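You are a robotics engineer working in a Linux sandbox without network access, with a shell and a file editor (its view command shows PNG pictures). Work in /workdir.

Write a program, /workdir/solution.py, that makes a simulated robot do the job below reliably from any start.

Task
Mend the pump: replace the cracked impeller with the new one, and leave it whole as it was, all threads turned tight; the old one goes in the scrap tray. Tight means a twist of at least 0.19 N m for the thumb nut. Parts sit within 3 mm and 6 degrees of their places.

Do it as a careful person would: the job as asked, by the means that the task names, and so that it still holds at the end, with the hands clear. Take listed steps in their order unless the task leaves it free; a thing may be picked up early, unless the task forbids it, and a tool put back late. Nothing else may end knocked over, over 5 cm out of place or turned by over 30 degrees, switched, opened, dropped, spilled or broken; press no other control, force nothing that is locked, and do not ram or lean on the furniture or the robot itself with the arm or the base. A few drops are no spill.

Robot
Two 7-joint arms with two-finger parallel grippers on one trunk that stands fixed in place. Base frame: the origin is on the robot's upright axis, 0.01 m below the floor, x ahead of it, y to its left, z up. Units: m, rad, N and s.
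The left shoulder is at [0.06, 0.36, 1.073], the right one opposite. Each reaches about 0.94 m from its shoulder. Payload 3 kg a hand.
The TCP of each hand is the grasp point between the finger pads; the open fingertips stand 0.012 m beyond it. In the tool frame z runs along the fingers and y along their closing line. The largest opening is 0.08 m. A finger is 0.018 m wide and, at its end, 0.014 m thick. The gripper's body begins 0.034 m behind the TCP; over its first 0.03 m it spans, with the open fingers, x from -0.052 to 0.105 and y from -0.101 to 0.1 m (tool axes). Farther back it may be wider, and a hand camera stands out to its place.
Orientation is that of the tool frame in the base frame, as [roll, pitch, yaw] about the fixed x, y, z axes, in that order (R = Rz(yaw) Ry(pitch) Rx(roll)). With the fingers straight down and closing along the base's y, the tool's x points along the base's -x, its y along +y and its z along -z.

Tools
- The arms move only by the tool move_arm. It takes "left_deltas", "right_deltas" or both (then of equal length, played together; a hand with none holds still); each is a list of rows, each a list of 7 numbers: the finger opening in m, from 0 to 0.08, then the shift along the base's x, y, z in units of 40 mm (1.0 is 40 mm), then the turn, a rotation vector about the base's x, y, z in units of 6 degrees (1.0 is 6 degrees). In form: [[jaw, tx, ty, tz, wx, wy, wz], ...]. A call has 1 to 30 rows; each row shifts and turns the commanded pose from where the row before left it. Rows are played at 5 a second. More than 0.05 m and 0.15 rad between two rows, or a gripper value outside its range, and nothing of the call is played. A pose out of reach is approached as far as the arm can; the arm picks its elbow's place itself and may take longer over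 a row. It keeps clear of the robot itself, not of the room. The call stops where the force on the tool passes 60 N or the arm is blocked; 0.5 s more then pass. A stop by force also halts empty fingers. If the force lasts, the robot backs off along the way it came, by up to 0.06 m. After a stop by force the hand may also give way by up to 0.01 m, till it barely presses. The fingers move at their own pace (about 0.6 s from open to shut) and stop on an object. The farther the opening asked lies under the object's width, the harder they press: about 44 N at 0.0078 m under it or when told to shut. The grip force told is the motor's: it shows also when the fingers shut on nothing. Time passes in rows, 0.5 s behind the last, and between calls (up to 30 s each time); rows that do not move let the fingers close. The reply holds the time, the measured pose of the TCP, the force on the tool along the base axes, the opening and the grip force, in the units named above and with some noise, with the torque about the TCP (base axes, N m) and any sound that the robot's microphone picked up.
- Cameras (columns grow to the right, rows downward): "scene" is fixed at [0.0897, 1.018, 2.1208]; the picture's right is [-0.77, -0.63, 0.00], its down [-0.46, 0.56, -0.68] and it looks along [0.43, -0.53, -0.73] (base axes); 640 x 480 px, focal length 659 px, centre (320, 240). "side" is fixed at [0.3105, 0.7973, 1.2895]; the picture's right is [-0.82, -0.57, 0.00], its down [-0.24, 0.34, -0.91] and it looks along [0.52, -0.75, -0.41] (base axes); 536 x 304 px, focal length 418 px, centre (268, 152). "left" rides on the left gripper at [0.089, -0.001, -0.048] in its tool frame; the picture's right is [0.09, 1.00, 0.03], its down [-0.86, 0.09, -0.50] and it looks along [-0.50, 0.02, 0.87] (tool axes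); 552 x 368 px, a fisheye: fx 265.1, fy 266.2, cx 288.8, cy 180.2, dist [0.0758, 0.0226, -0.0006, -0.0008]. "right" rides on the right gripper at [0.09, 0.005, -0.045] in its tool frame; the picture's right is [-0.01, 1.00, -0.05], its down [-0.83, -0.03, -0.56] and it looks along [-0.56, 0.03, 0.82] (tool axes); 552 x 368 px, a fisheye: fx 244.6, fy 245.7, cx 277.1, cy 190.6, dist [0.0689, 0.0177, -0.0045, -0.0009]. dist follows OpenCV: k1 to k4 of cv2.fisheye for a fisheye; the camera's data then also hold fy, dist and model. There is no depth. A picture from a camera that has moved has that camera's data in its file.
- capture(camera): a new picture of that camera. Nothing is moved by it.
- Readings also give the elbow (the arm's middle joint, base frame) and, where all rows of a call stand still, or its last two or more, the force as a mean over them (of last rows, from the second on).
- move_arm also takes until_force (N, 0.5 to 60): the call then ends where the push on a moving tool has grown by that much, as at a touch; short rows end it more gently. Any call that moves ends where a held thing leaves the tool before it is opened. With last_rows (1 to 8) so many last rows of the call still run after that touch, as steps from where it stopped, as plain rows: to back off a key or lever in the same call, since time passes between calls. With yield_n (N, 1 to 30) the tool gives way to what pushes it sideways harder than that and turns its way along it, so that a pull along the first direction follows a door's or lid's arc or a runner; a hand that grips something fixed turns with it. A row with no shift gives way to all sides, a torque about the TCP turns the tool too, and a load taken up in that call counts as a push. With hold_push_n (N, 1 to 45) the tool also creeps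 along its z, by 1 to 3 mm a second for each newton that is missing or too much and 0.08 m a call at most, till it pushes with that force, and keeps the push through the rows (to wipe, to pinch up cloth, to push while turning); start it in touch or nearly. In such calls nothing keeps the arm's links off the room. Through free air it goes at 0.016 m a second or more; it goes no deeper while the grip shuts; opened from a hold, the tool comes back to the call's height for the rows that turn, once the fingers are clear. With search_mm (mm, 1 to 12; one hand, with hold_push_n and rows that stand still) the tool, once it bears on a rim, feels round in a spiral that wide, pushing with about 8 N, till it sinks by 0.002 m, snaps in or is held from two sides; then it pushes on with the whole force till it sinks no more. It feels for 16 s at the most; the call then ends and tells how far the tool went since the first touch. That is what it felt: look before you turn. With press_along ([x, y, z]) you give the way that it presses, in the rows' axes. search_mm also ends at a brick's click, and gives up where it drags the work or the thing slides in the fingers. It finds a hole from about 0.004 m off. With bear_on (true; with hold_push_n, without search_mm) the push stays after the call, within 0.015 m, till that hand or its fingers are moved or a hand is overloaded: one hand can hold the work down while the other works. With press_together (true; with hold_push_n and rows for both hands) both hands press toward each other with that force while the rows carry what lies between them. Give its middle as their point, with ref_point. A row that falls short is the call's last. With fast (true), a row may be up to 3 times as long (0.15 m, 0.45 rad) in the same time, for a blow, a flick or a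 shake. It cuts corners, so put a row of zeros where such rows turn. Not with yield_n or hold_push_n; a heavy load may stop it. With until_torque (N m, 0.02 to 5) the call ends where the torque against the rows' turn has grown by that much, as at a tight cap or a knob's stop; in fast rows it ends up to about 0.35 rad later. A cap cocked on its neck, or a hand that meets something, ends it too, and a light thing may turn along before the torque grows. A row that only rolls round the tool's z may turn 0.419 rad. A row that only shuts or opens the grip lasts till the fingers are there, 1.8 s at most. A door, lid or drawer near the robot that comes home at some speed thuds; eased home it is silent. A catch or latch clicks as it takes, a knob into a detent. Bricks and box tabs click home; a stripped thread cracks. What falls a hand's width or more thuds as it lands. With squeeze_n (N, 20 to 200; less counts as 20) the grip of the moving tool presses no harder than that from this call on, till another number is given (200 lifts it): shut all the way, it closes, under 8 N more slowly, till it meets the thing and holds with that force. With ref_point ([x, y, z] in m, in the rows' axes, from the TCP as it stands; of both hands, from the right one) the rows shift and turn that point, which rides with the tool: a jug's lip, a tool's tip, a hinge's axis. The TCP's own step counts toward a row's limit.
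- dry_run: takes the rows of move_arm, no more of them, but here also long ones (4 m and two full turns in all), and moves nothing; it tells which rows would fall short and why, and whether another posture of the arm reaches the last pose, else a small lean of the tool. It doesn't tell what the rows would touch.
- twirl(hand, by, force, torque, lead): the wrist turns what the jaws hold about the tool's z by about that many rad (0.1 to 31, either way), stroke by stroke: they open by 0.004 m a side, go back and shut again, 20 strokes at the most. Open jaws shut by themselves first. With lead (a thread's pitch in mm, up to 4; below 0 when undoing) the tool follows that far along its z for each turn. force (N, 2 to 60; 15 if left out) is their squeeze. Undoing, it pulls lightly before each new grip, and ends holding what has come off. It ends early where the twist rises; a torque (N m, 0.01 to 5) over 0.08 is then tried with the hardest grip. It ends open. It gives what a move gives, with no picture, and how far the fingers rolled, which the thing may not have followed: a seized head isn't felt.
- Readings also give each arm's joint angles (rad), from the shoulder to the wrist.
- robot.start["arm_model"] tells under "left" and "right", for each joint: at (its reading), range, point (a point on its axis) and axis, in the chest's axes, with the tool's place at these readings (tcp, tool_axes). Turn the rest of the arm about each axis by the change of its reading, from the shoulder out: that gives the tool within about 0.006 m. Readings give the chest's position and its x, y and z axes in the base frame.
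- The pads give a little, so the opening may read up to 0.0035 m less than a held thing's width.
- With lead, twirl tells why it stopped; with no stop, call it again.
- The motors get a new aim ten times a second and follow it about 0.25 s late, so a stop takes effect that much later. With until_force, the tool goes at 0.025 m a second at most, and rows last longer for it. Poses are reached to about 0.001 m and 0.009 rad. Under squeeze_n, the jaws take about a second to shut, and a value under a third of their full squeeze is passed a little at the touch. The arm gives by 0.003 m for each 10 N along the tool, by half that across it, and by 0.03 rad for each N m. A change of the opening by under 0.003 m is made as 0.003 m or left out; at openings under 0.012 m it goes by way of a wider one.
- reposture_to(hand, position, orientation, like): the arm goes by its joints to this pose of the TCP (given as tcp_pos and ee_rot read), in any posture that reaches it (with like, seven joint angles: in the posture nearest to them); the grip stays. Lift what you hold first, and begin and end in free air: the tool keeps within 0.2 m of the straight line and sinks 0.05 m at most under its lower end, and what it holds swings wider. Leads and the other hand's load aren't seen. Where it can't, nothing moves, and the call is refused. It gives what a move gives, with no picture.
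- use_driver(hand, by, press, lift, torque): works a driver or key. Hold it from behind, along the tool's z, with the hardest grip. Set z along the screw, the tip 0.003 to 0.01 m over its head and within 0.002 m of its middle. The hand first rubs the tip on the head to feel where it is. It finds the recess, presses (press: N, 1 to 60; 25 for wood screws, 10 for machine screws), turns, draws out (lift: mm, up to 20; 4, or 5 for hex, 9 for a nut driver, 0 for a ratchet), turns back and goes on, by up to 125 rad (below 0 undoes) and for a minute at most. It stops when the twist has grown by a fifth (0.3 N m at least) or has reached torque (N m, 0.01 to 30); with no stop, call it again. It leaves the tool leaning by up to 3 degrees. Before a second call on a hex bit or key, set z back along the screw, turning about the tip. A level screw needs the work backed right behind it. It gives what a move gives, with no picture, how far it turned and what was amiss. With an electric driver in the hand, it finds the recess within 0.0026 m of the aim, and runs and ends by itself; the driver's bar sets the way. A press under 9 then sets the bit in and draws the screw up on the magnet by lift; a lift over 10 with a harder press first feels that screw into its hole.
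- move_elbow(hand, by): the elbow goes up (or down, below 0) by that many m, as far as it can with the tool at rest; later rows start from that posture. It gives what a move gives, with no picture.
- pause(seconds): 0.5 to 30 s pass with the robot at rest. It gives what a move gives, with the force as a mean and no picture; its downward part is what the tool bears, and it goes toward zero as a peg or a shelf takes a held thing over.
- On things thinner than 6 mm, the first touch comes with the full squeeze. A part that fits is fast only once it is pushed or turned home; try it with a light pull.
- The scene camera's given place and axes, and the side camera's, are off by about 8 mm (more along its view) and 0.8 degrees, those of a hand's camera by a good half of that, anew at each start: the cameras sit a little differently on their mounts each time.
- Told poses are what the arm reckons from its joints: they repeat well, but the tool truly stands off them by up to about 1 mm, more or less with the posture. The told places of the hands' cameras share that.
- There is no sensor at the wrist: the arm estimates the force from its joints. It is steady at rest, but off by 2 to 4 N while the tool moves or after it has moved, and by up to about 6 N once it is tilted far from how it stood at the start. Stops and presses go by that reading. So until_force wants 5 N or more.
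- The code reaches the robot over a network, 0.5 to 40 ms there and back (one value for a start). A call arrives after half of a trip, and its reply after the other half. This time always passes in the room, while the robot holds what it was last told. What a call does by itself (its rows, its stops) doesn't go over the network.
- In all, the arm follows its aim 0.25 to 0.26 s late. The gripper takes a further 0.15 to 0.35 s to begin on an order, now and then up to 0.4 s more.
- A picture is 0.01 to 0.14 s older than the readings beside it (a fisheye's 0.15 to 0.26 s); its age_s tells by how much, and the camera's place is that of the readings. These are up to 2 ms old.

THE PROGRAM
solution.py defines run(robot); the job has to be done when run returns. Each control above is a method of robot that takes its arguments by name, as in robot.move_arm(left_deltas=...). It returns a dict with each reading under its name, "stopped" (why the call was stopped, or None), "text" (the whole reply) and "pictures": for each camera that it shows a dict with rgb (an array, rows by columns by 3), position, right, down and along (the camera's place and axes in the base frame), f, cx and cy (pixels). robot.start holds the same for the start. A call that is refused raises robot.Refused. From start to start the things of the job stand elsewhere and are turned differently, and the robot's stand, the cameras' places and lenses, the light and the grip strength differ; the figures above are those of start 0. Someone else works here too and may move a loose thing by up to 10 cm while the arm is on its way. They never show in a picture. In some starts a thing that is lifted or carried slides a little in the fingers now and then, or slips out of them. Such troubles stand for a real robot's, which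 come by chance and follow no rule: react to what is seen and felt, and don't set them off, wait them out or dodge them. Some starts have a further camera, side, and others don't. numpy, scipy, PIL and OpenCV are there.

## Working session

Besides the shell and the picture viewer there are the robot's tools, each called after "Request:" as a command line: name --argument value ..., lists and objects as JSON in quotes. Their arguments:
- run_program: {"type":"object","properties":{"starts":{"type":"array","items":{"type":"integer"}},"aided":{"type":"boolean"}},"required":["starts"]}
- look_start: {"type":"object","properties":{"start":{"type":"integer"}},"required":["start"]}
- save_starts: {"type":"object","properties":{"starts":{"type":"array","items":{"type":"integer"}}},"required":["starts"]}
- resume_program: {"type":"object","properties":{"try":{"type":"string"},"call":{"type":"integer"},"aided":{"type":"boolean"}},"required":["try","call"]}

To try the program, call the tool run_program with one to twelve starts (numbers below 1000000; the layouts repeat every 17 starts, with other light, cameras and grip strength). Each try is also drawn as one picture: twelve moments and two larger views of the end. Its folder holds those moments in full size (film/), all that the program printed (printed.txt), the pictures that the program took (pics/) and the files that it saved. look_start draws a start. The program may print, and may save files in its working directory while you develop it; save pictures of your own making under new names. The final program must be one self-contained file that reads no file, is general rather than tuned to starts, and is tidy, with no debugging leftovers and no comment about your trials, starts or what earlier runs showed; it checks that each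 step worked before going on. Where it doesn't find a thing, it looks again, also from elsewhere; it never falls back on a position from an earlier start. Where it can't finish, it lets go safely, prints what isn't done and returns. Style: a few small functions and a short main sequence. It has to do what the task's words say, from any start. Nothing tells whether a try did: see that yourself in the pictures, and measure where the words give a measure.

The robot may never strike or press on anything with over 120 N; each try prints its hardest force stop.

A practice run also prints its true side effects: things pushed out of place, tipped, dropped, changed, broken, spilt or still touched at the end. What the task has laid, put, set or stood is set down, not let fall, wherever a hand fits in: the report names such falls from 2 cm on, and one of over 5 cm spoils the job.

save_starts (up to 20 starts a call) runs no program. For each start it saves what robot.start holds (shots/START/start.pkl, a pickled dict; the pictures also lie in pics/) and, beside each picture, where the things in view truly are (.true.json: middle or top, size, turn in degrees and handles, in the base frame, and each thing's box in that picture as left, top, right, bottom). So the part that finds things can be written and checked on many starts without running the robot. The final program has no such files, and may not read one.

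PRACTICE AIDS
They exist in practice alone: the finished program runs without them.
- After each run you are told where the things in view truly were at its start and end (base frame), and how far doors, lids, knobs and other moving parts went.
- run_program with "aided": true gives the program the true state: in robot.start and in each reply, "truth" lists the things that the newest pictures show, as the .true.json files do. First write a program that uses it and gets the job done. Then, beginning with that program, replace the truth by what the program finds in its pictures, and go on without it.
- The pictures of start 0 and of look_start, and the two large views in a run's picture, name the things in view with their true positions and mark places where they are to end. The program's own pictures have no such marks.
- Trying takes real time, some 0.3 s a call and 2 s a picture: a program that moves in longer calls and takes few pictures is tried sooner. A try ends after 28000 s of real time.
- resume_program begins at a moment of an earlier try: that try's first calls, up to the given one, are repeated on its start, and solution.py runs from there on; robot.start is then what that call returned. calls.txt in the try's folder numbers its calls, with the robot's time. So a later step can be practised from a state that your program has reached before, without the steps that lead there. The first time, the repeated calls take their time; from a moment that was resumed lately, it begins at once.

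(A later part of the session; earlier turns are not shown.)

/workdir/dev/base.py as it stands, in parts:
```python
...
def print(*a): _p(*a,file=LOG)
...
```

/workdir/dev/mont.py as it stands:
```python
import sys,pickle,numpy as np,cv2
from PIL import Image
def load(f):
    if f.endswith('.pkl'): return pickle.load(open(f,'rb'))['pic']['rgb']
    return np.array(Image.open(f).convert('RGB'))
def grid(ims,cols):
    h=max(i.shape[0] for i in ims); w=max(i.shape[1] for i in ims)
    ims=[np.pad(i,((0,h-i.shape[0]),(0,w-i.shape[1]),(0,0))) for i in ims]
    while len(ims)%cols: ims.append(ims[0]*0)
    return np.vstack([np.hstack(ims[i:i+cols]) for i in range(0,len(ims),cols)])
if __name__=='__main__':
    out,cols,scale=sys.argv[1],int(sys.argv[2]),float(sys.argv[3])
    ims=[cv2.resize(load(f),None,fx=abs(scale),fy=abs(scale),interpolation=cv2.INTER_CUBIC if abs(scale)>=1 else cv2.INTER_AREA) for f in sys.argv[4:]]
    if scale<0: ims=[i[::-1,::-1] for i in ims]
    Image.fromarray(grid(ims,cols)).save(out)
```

View /workdir/v/a.png

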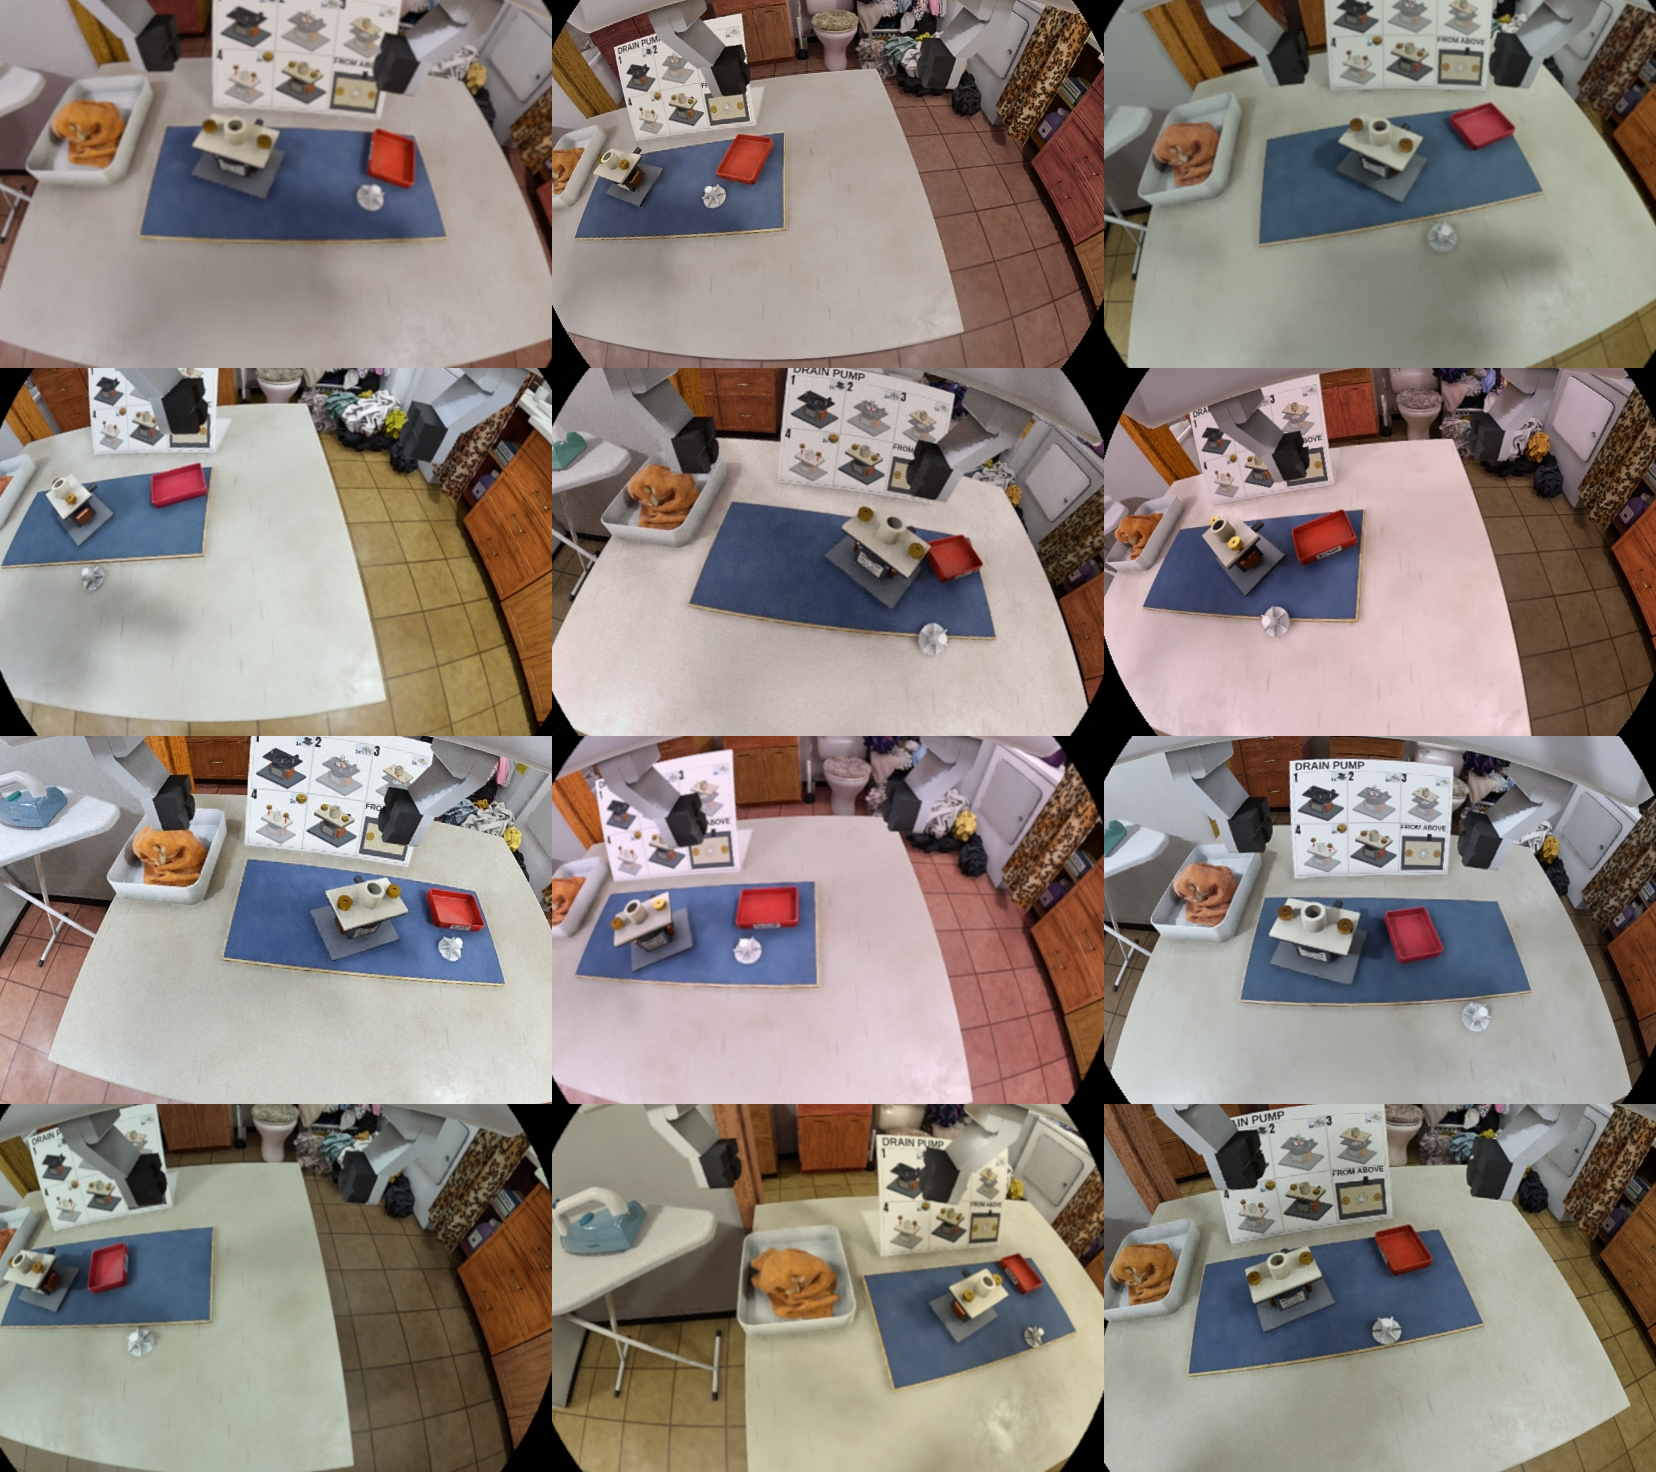

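View /workdir/v/b.png

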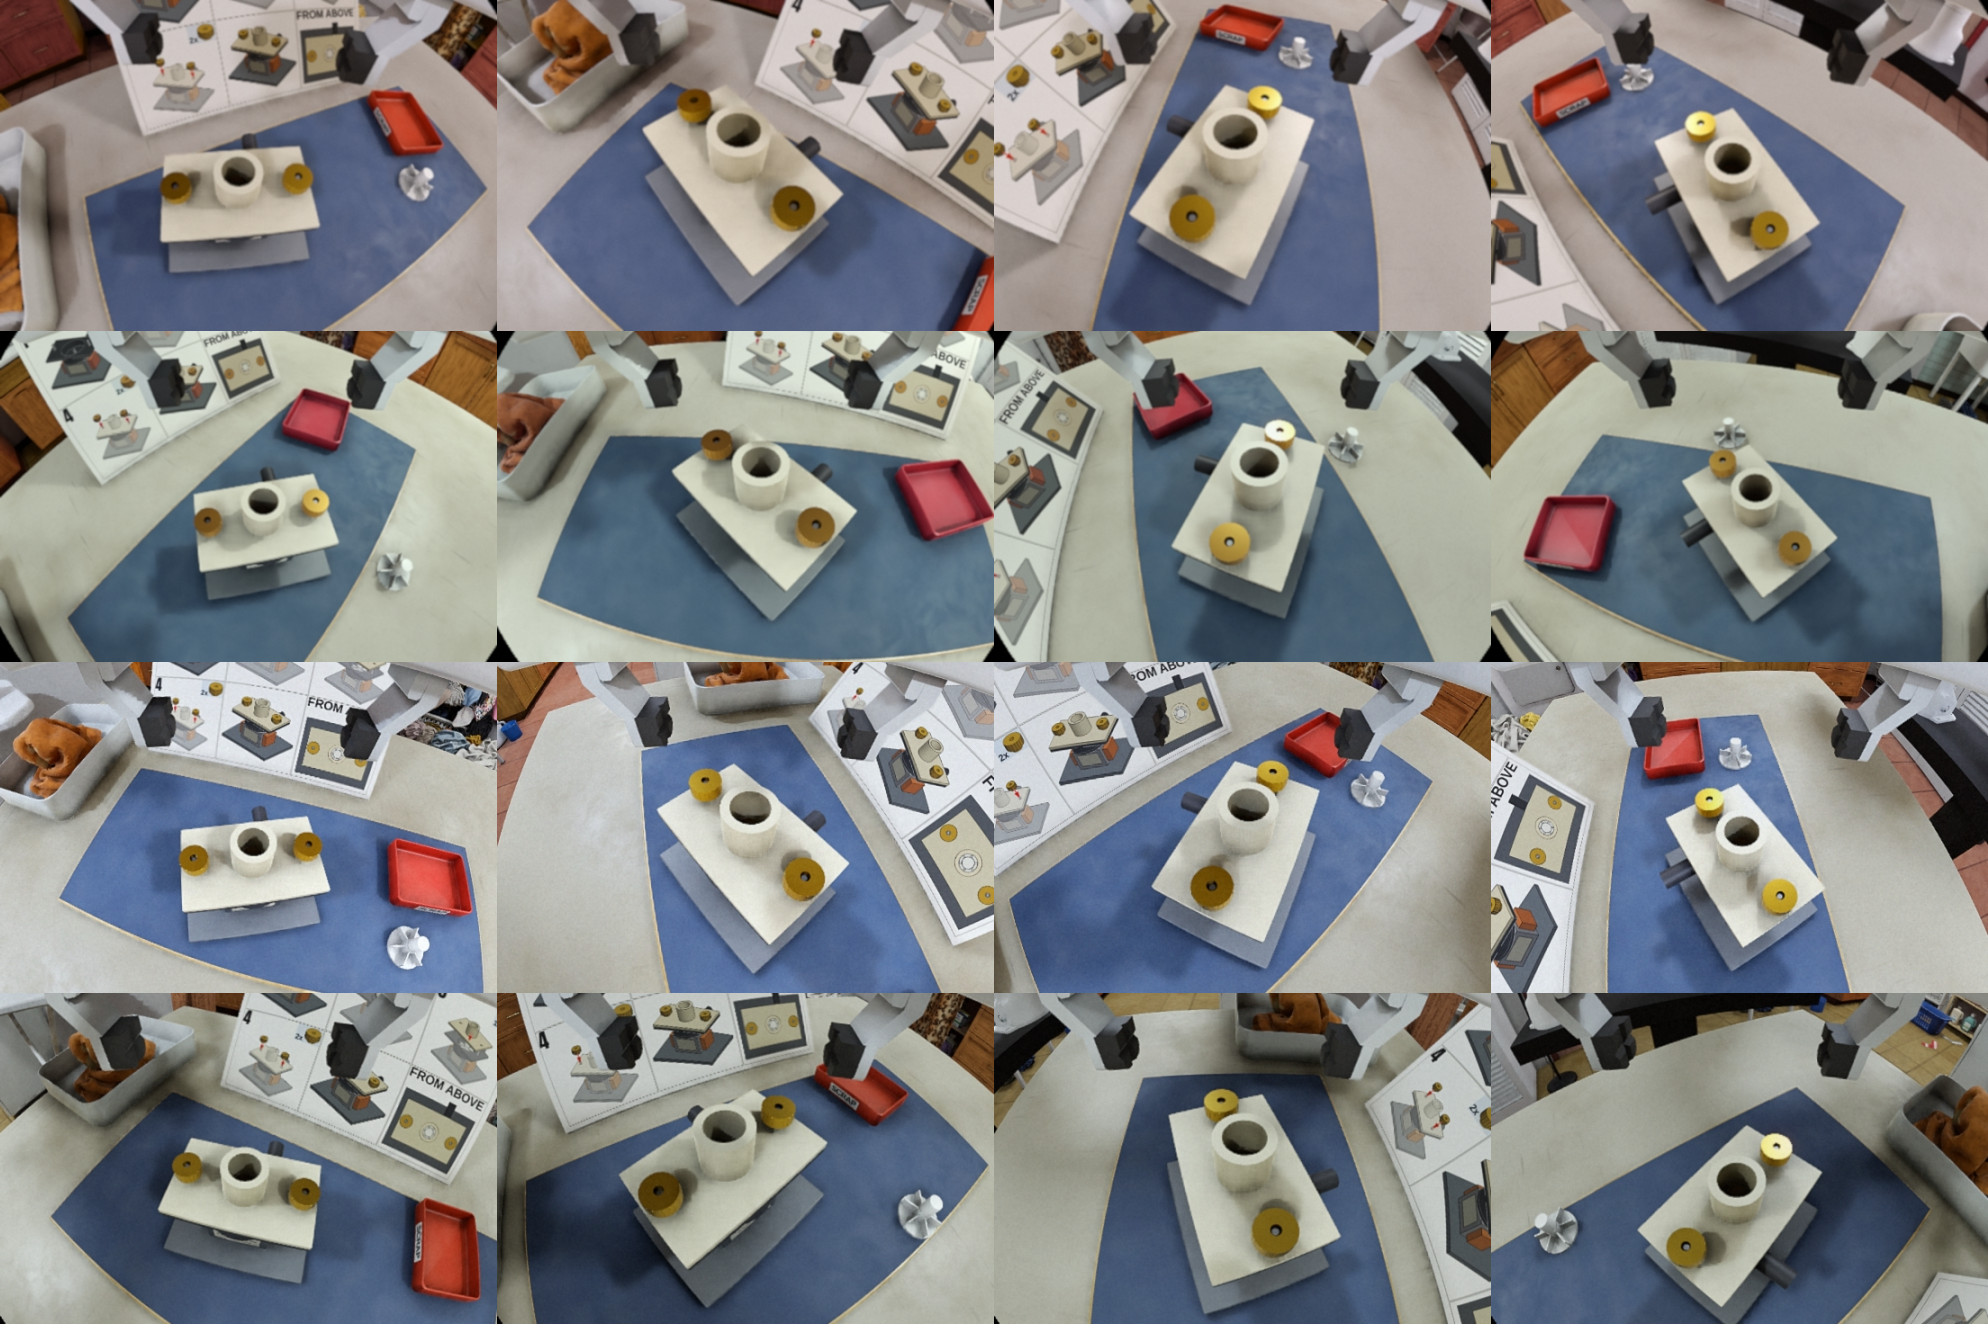

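```bash
cd /workdir && python dev/mont.py v/a.png 4 -0.85 runs/010_start{2,3,12}/{imp0,imp1,imp2,tray0}.pkl && ls runs/007_start1 runs/008_start1 runs/009_start1 && python dev/mont.py v/b.png 4 -0.85 runs/007_start1/{held0,lift0,set0,coverup,coverup2,coverset,open1,open2,open3,hub,impup,empty1,empty2,empty3}.pkl runs/007_start11/{open1,empty2}.pkl
```

```text
runs/007_start1:
calls.txt
coverset.pkl
coverup.pkl
coverup2.pkl
empty1.pkl
empty2.pkl
empty3.pkl
film
film.png
held0.pkl
held1.pkl
hub.pkl
impup.pkl
lift0.pkl
lift1.pkl
log.txt
open1.pkl
open2.pkl
open3.pkl
pics
printed.txt
set0.pkl
set1.pkl
solution.py
under.pkl
under2.pkl

runs/008_start1:
calls.txt
cov_-1.7_0_0.pkl
cov_0_-1.7_0.pkl
cov_0_0_0.03.pkl
cov_0_0_0.pkl
cov_0_1_0.pkl
cov_0_2.5_0.pkl
cov_1_0_0.pkl
cov_2.5_0_0.pkl
covdone.pkl
film
film.png
imp_-1.5_0.pkl
imp_-3_0.pkl
imp_0_-1.5.pkl
imp_0_-3.pkl
imp_0_0.pkl
imp_0_1.pkl
imp_0_2.2.pkl
imp_1_0.pkl
imp_2.2_0.pkl
impdone.pkl
log.txt
nut_-1.5_0.pkl
nut_0_-1.5.pkl
nut_0_-3.pkl
nut_0_0.pkl
nut_0_1.pkl
nut_0_2.2.pkl
nut_1_0.pkl
nut_2.2_0.pkl
on0.pkl
on1.pkl
on2.pkl
on3.pkl
on4.pkl
on5.pkl
pics
printed.txt
solution.py

runs/009_start1:
calls.txt
film
film.png
log.txt
nut_-2.2_0.pkl
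nut_0_-2.2.pkl
nut_0_1.5.pkl
nut_1.5_0.pkl
nut_1_1.pkl
on0.pkl
on1.pkl
on10.pkl
on11.pkl
on12.pkl
on2.pkl
on3.pkl
on4.pkl
on5.pkl
on6.pkl
on7.pkl
on8.pkl
on9.pkl
pics
printed.txt
solution.py
```

View /workdir/v/a.png

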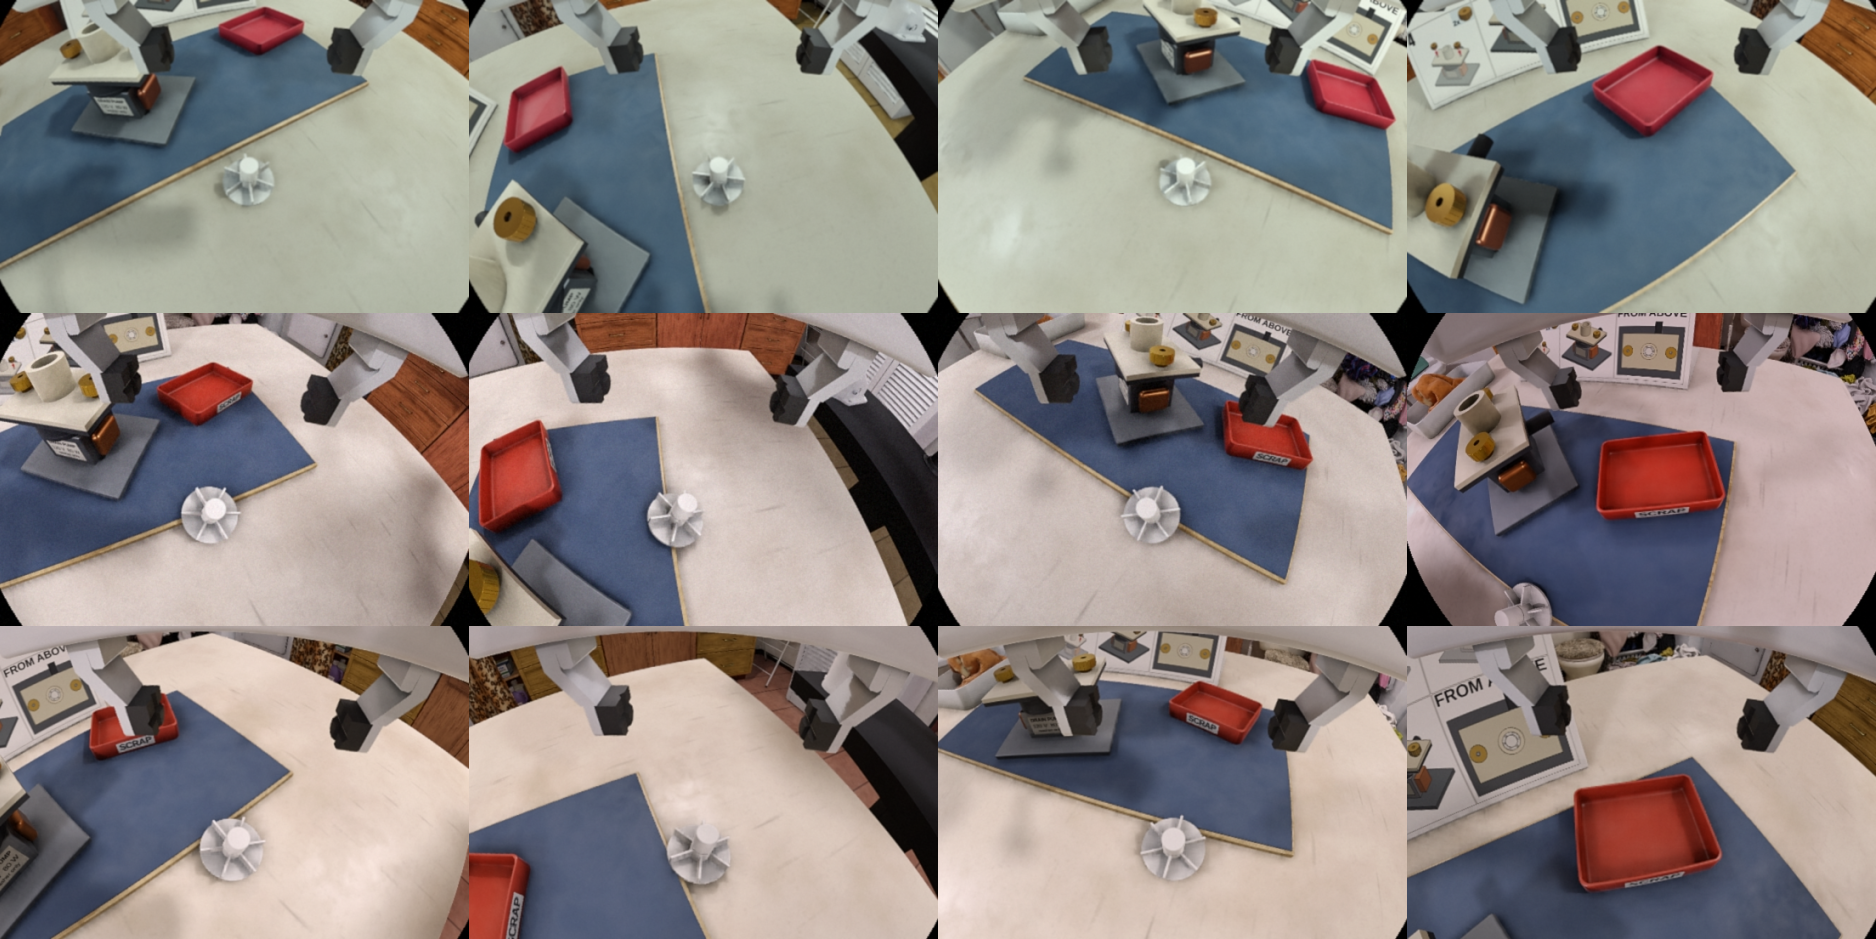

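View /workdir/v/b.png

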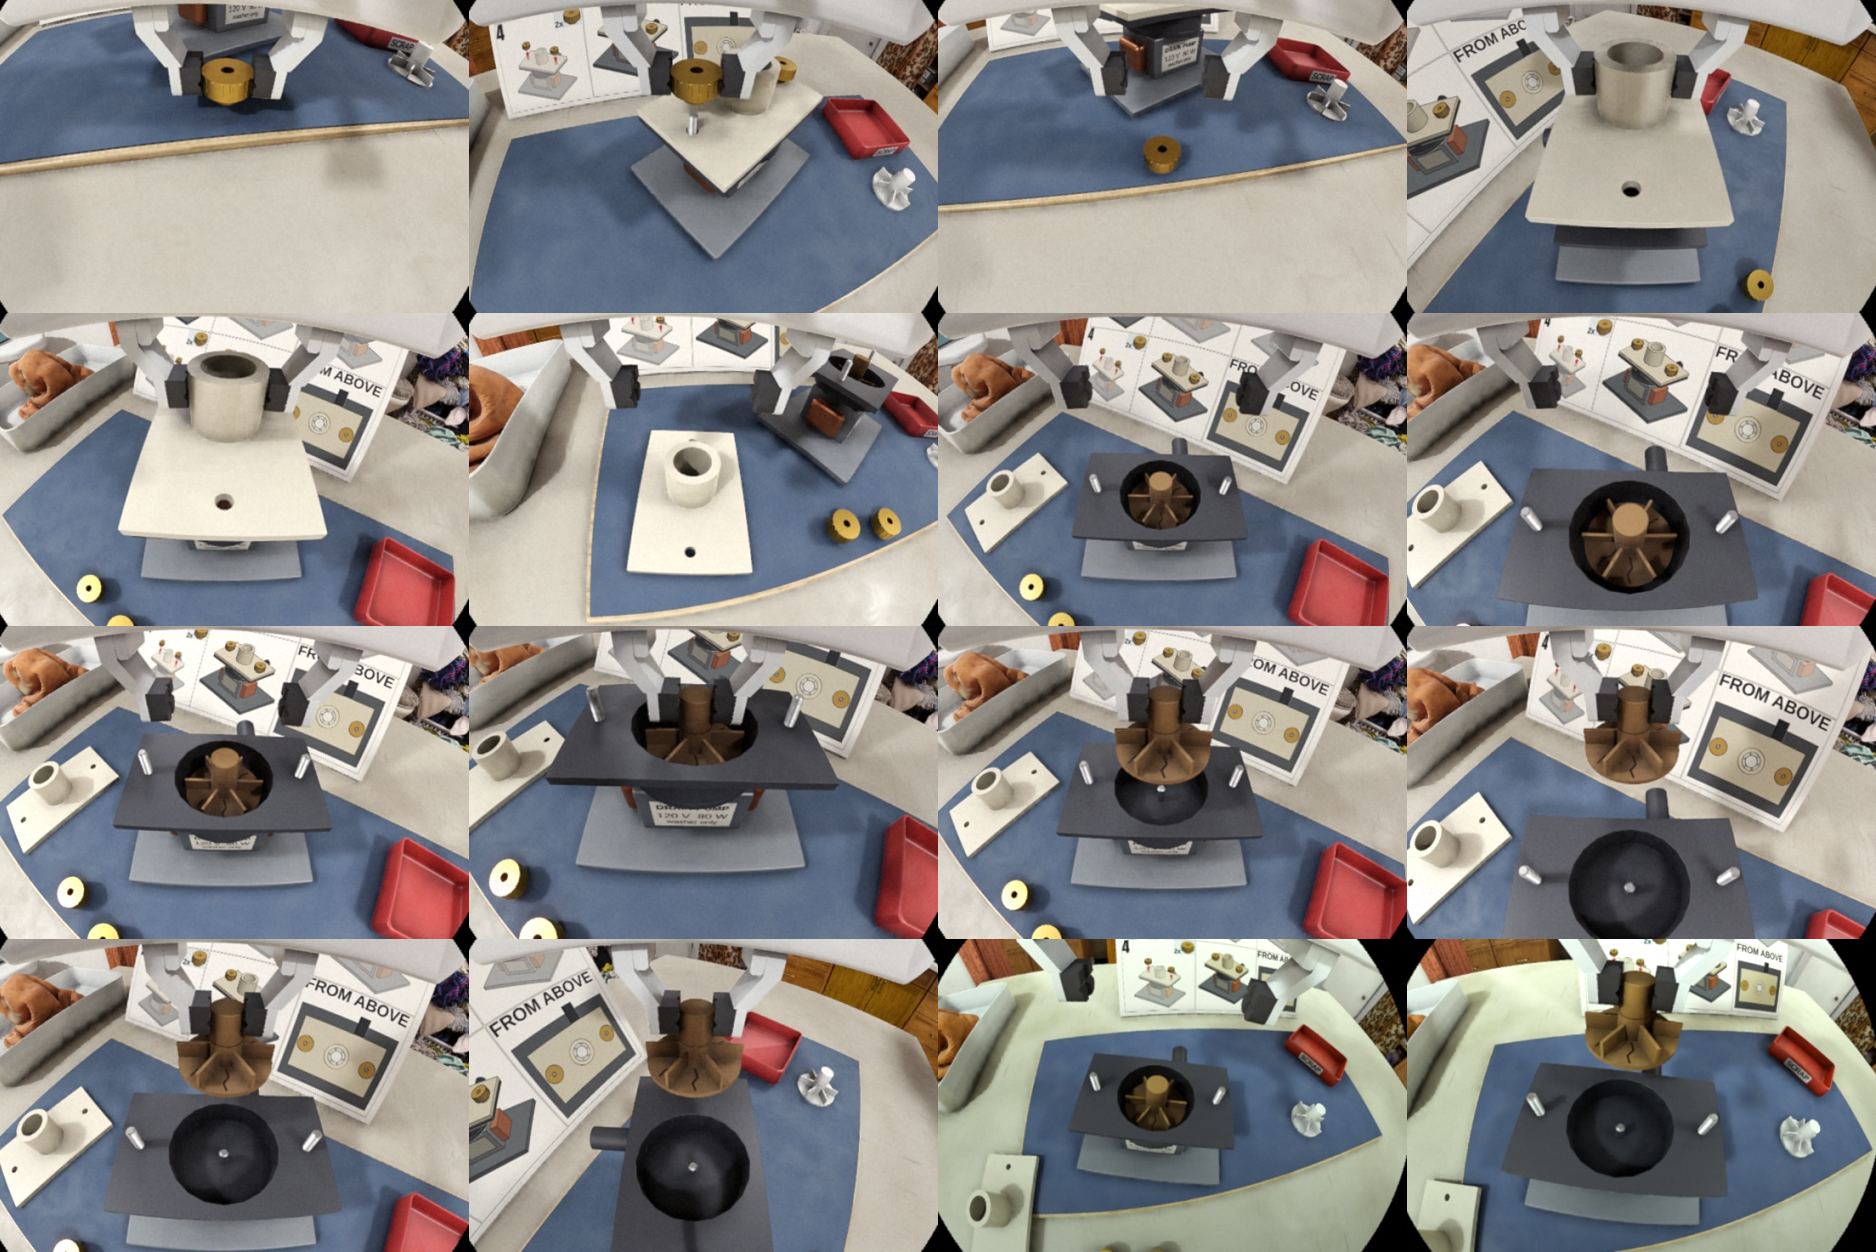

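```bash
cd /workdir && python - <<'E'
import pickle,numpy as np,glob,json
d=pickle.load(open('runs/010_start1/pump1.pkl','rb'))
print({k:v for k,v in d['pic'].items() if k!='rgb'}); print(d['pose'],d['side'],d['width'])
for t in d['truth']: print(t)
print()
for s in range(17):
    T=[]
    for f in glob.glob(f'shots/{s}/pics/*scene*.true.json'): T=json.load(open(f))
    T=T if isinstance(T,list) else T.get('things',T)
    print(s,{t['name']:t['size'] for t in T if t['name'] in('pump cover','thumb nut','new impeller','drain pump','pump') or 'nut' in t['name']})
E
grep -h "new imp" runs/010_start*/log.txt | cut -c30-140 | uniq -c
```

```text
{'position': array([0.685 , 0.1737, 1.0236]), 'right': array([-0.9928,  0.1036, -0.0586]), 'down': array([0.0444, 0.7789, 0.6255]), 'along': array([ 0.1104,  0.6186, -0.778 ]), 'f': 253.8, 'cx': 280.6, 'cy': 184.4, 'fy': 254.9, 'dist': array([ 0.0565,  0.0363, -0.0024, -0.0004]), 'model': 'fisheye', 'age_s': 0.202}
[ 0.6997      0.2688      0.9748      0.00184132 -0.00177372  1.47659106] left 0.08
{'name': 'drain pump', 'centre': [0.704, 0.273, 0.847], 'size': [0.158, 0.129, 0.098], 'yaw': -51.0, 'tilt': 0, 'foot_top_z': [0.798, 0.896]}
{'name': 'new impeller', 'centre': [0.649, 0.066, 0.816], 'size': [0.055, 0.055, 0.036], 'yaw': 11.0, 'tilt': 0, 'foot_top_z': [0.798, 0.834]}
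{'name': 'pump cover', 'centre': [0.7, 0.269, 0.896], 'size': [0.134, 0.083, 0.038], 'yaw': -51.0, 'tilt': 0, 'foot_top_z': [0.877, 0.915]}
{'name': 'thumb nut', 'centre': [0.667, 0.31, 0.891], 'size': [0.026, 0.026, 0.016], 'yaw': -51.0, 'tilt': 0, 'foot_top_z': [0.883, 0.899]}
{'name': 'thumb nut', 'centre': [0.732, 0.228, 0.891], 'size': [0.026, 0.026, 0.016], 'yaw': -51.0, 'tilt': 0, 'foot_top_z': [0.883, 0.899]}
{'name': 'cracked impeller', 'centre': [0.7, 0.269, 0.875], 'size': [0.055, 0.055, 0.036], 'yaw': -51.0, 'tilt': 0, 'foot_top_z': [0.857, 0.893]}
{'name': 'scrap tray', 'top': [0.748, 0.051, 0.802], 'size': [0.105, 0.09], 'yaw': -86.0}
{'name': 'blue work board', 'centre': [0.676, 0.241, 0.794], 'size': [0.584, 0.262, 0.009], 'yaw': -80.0, 'tilt': 0, 'foot_top_z': [0.789, 0.798]}
{'name': 'drain pump leaflet', 'centre': [0.927, 0.389, 0.922], 'size': [0.42, 0.193, 0.265], 'yaw': -81.0, 'tilt': 0, 'foot_top_z': [0.789, 1.054]}
{'name': 'scrap tray', 'centre': [0.748, 0.051, 0.811], 'size': [0.111, 0.096, 0.027], 'yaw': -86.0, 'tilt': 0, 'foot_top_z': [0.798, 0.825]}

0 {'drain pump': [0.157, 0.129, 0.098], 'new impeller': [0.055, 0.055, 0.036], 'pump cover': [0.134, 0.083, 0.038], 'thumb nut': [0.026, 0.026, 0.016]}
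1 {'drain pump': [0.158, 0.129, 0.098], 'new impeller': [0.055, 0.055, 0.036], 'pump cover': [0.134, 0.083, 0.038], 'thumb nut': [0.026, 0.026, 0.016]}
2 {'drain pump': [0.148, 0.121, 0.098], 'new impeller': [0.052, 0.052, 0.036], 'pump cover': [0.126, 0.078, 0.038], 'thumb nut': [0.024, 0.024, 0.016]}
3 {'drain pump': [0.163, 0.134, 0.103], 'new impeller': [0.057, 0.057, 0.038], 'pump cover': [0.139, 0.086, 0.04], 'thumb nut': [0.026, 0.026, 0.017]}
4 {'drain pump': [0.152, 0.125, 0.1], 'new impeller': [0.053, 0.053, 0.037], 'pump cover': [0.13, 0.08, 0.038], 'thumb nut': [0.025, 0.025, 0.016]}
5 {'drain pump': [0.156, 0.128, 0.097], 'new impeller': [0.055, 0.055, 0.036], 'pump cover': [0.133, 0.082, 0.037], 'thumb nut': [0.025, 0.025, 0.016]}
6 {'drain pump': [0.165, 0.135, 0.099], 'new impeller': [0.058, 0.058, 0.036], 'pump cover': [0.141, 0.087, 0.038], 'thumb nut': [0.027, 0.027, 0.016]}
7 {'drain pump': [0.171, 0.14, 0.102], 'new impeller': [0.06, 0.06, 0.037], 'pump cover': [0.146, 0.09, 0.039], 'thumb nut': [0.028, 0.028, 0.017]}
8 {'drain pump': [0.166, 0.136, 0.1], 'new impeller': [0.058, 0.058, 0.037], 'pump cover': [0.141, 0.087, 0.038], 'thumb nut': [0.027, 0.027, 0.016]}
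9 {'drain pump': [0.158, 0.129, 0.103], 'new impeller': [0.055, 0.055, 0.038], 'pump cover': [0.134, 0.083, 0.04], 'thumb nut': [0.026, 0.026, 0.017]}
10 {'drain pump': [0.15, 0.123, 0.097], 'new impeller': [0.053, 0.053, 0.036], 'pump cover': [0.128, 0.079, 0.037], 'thumb nut': [0.024, 0.024, 0.016]}
11 {'drain pump': [0.152, 0.125, 0.098], 'new impeller': [0.053, 0.053, 0.036], 'pump cover': [0.129, 0.08, 0.038], 'thumb nut': [0.025, 0.025, 0.016]}
12 {'drain pump': [0.172, 0.141, 0.102], 'new impeller': [0.06, 0.06, 0.037], 'pump cover': [0.146, 0.09, 0.039], 'thumb nut': [0.028, 0.028, 0.017]}
13 {'drain pump': [0.166, 0.136, 0.1], 'new impeller': [0.058, 0.058, 0.036], 'pump cover': [0.141, 0.087, 0.038], 'thumb nut': [0.027, 0.027, 0.016]}
14 {'drain pump': [0.16, 0.131, 0.098], 'new impeller': [0.056, 0.056, 0.036], 'pump cover': [0.136, 0.084, 0.038], 'thumb nut': [0.026, 0.026, 0.016]}
15 {'drain pump': [0.161, 0.132, 0.099], 'new impeller': [0.056, 0.056, 0.036], 'pump cover': [0.137, 0.085, 0.038], 'thumb nut': [0.026, 0.026, 0.016]}
16 {'drain pump': [0.15, 0.123, 0.102], 'new impeller': [0.053, 0.053, 0.037], 'pump cover': [0.128, 0.079, 0.039], 'thumb nut': [0.024, 0.024, 0.017]}
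      4  'centre': [0.767, 0.035, 0.779], 'size': [0.055, 0.055, 0.036], 'yaw': -75.0, 'tilt': 0, 'foot_top_z': [0.761,
      4  'centre': [0.649, 0.066, 0.816], 'size': [0.055, 0.055, 0.036], 'yaw': 11.0, 'tilt': 0, 'foot_top_z': [0.798, 
      4  'centre': [0.74, -0.265, 0.756], 'size': [0.053, 0.053, 0.036], 'yaw': 158.0, 'tilt': 0, 'foot_top_z': [0.738,
      4  'centre': [0.586, 0.038, 0.825], 'size': [0.06, 0.06, 0.037], 'yaw': 133.0, 'tilt': 11, 'foot_top_z': [0.799, 
      4  'centre': [0.678, -0.023, 0.753], 'size': [0.058, 0.058, 0.036], 'yaw': 137.0, 'tilt': 0, 'foot_top_z': [0.735
      4  'centre': [0.722, 0.124, 0.734], 'size': [0.053, 0.053, 0.037], 'yaw': 91.0, 'tilt': 0, 'foot_top_z': [0.715, 
      4  'centre': [0.655, 0.153, 0.796], 'size': [0.052, 0.052, 0.036], 'yaw': 49.0, 'tilt': 0, 'foot_top_z': [0.778, 
      4  'centre': [0.634, 0.001, 0.83], 'size': [0.057, 0.057, 0.038], 'yaw': -56.0, 'tilt': 17, 'foot_top_z': [0.801,
      4  'centre': [0.745, -0.125, 0.796], 'size': [0.053, 0.053, 0.037], 'yaw': 33.0, 'tilt': 0, 'foot_top_z': [0.778,
      4  'centre': [0.608, -0.065, 0.822], 'size': [0.055, 0.055, 0.036], 'yaw': 151.0, 'tilt': 0, 'foot_top_z': [0.804
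      4  'centre': [0.653, 0.006, 0.76], 'size': [0.06, 0.06, 0.037], 'yaw': -162.0, 'tilt': 0, 'foot_top_z': [0.742, 0
      4  'centre': [0.692, -0.247, 0.812], 'size': [0.058, 0.058, 0.037], 'yaw': -80.0, 'tilt': 0, 'foot_top_z': [0.794
```

```bash
cd /workdir && python - <<'E'
import sys; sys.path.insert(0,'dev')
from mont import *
def crop(f,x,y,w=150,h=130,s=4):
    i=load(f)[::-1,::-1]; x=int(x);y=int(y)
    return cv2.resize(i[y-h//2:y+h//2,x-w//2:x+w//2],None,fx=s,fy=s,interpolation=cv2.INTER_CUBIC)
r='runs/007_start1/'
ims=[crop(r+'lift0.pkl',268,110),crop(r+'impup.pkl',283,130),crop(r+'open2.pkl',262,262),crop(r+'held0.pkl',470,80),crop(r+'set0.pkl',262,180),crop('runs/010_start2/imp1.pkl',293,210)]
Image.fromarray(grid(ims,3)).save('v/a.png')
E
```

```text
(no output)
```

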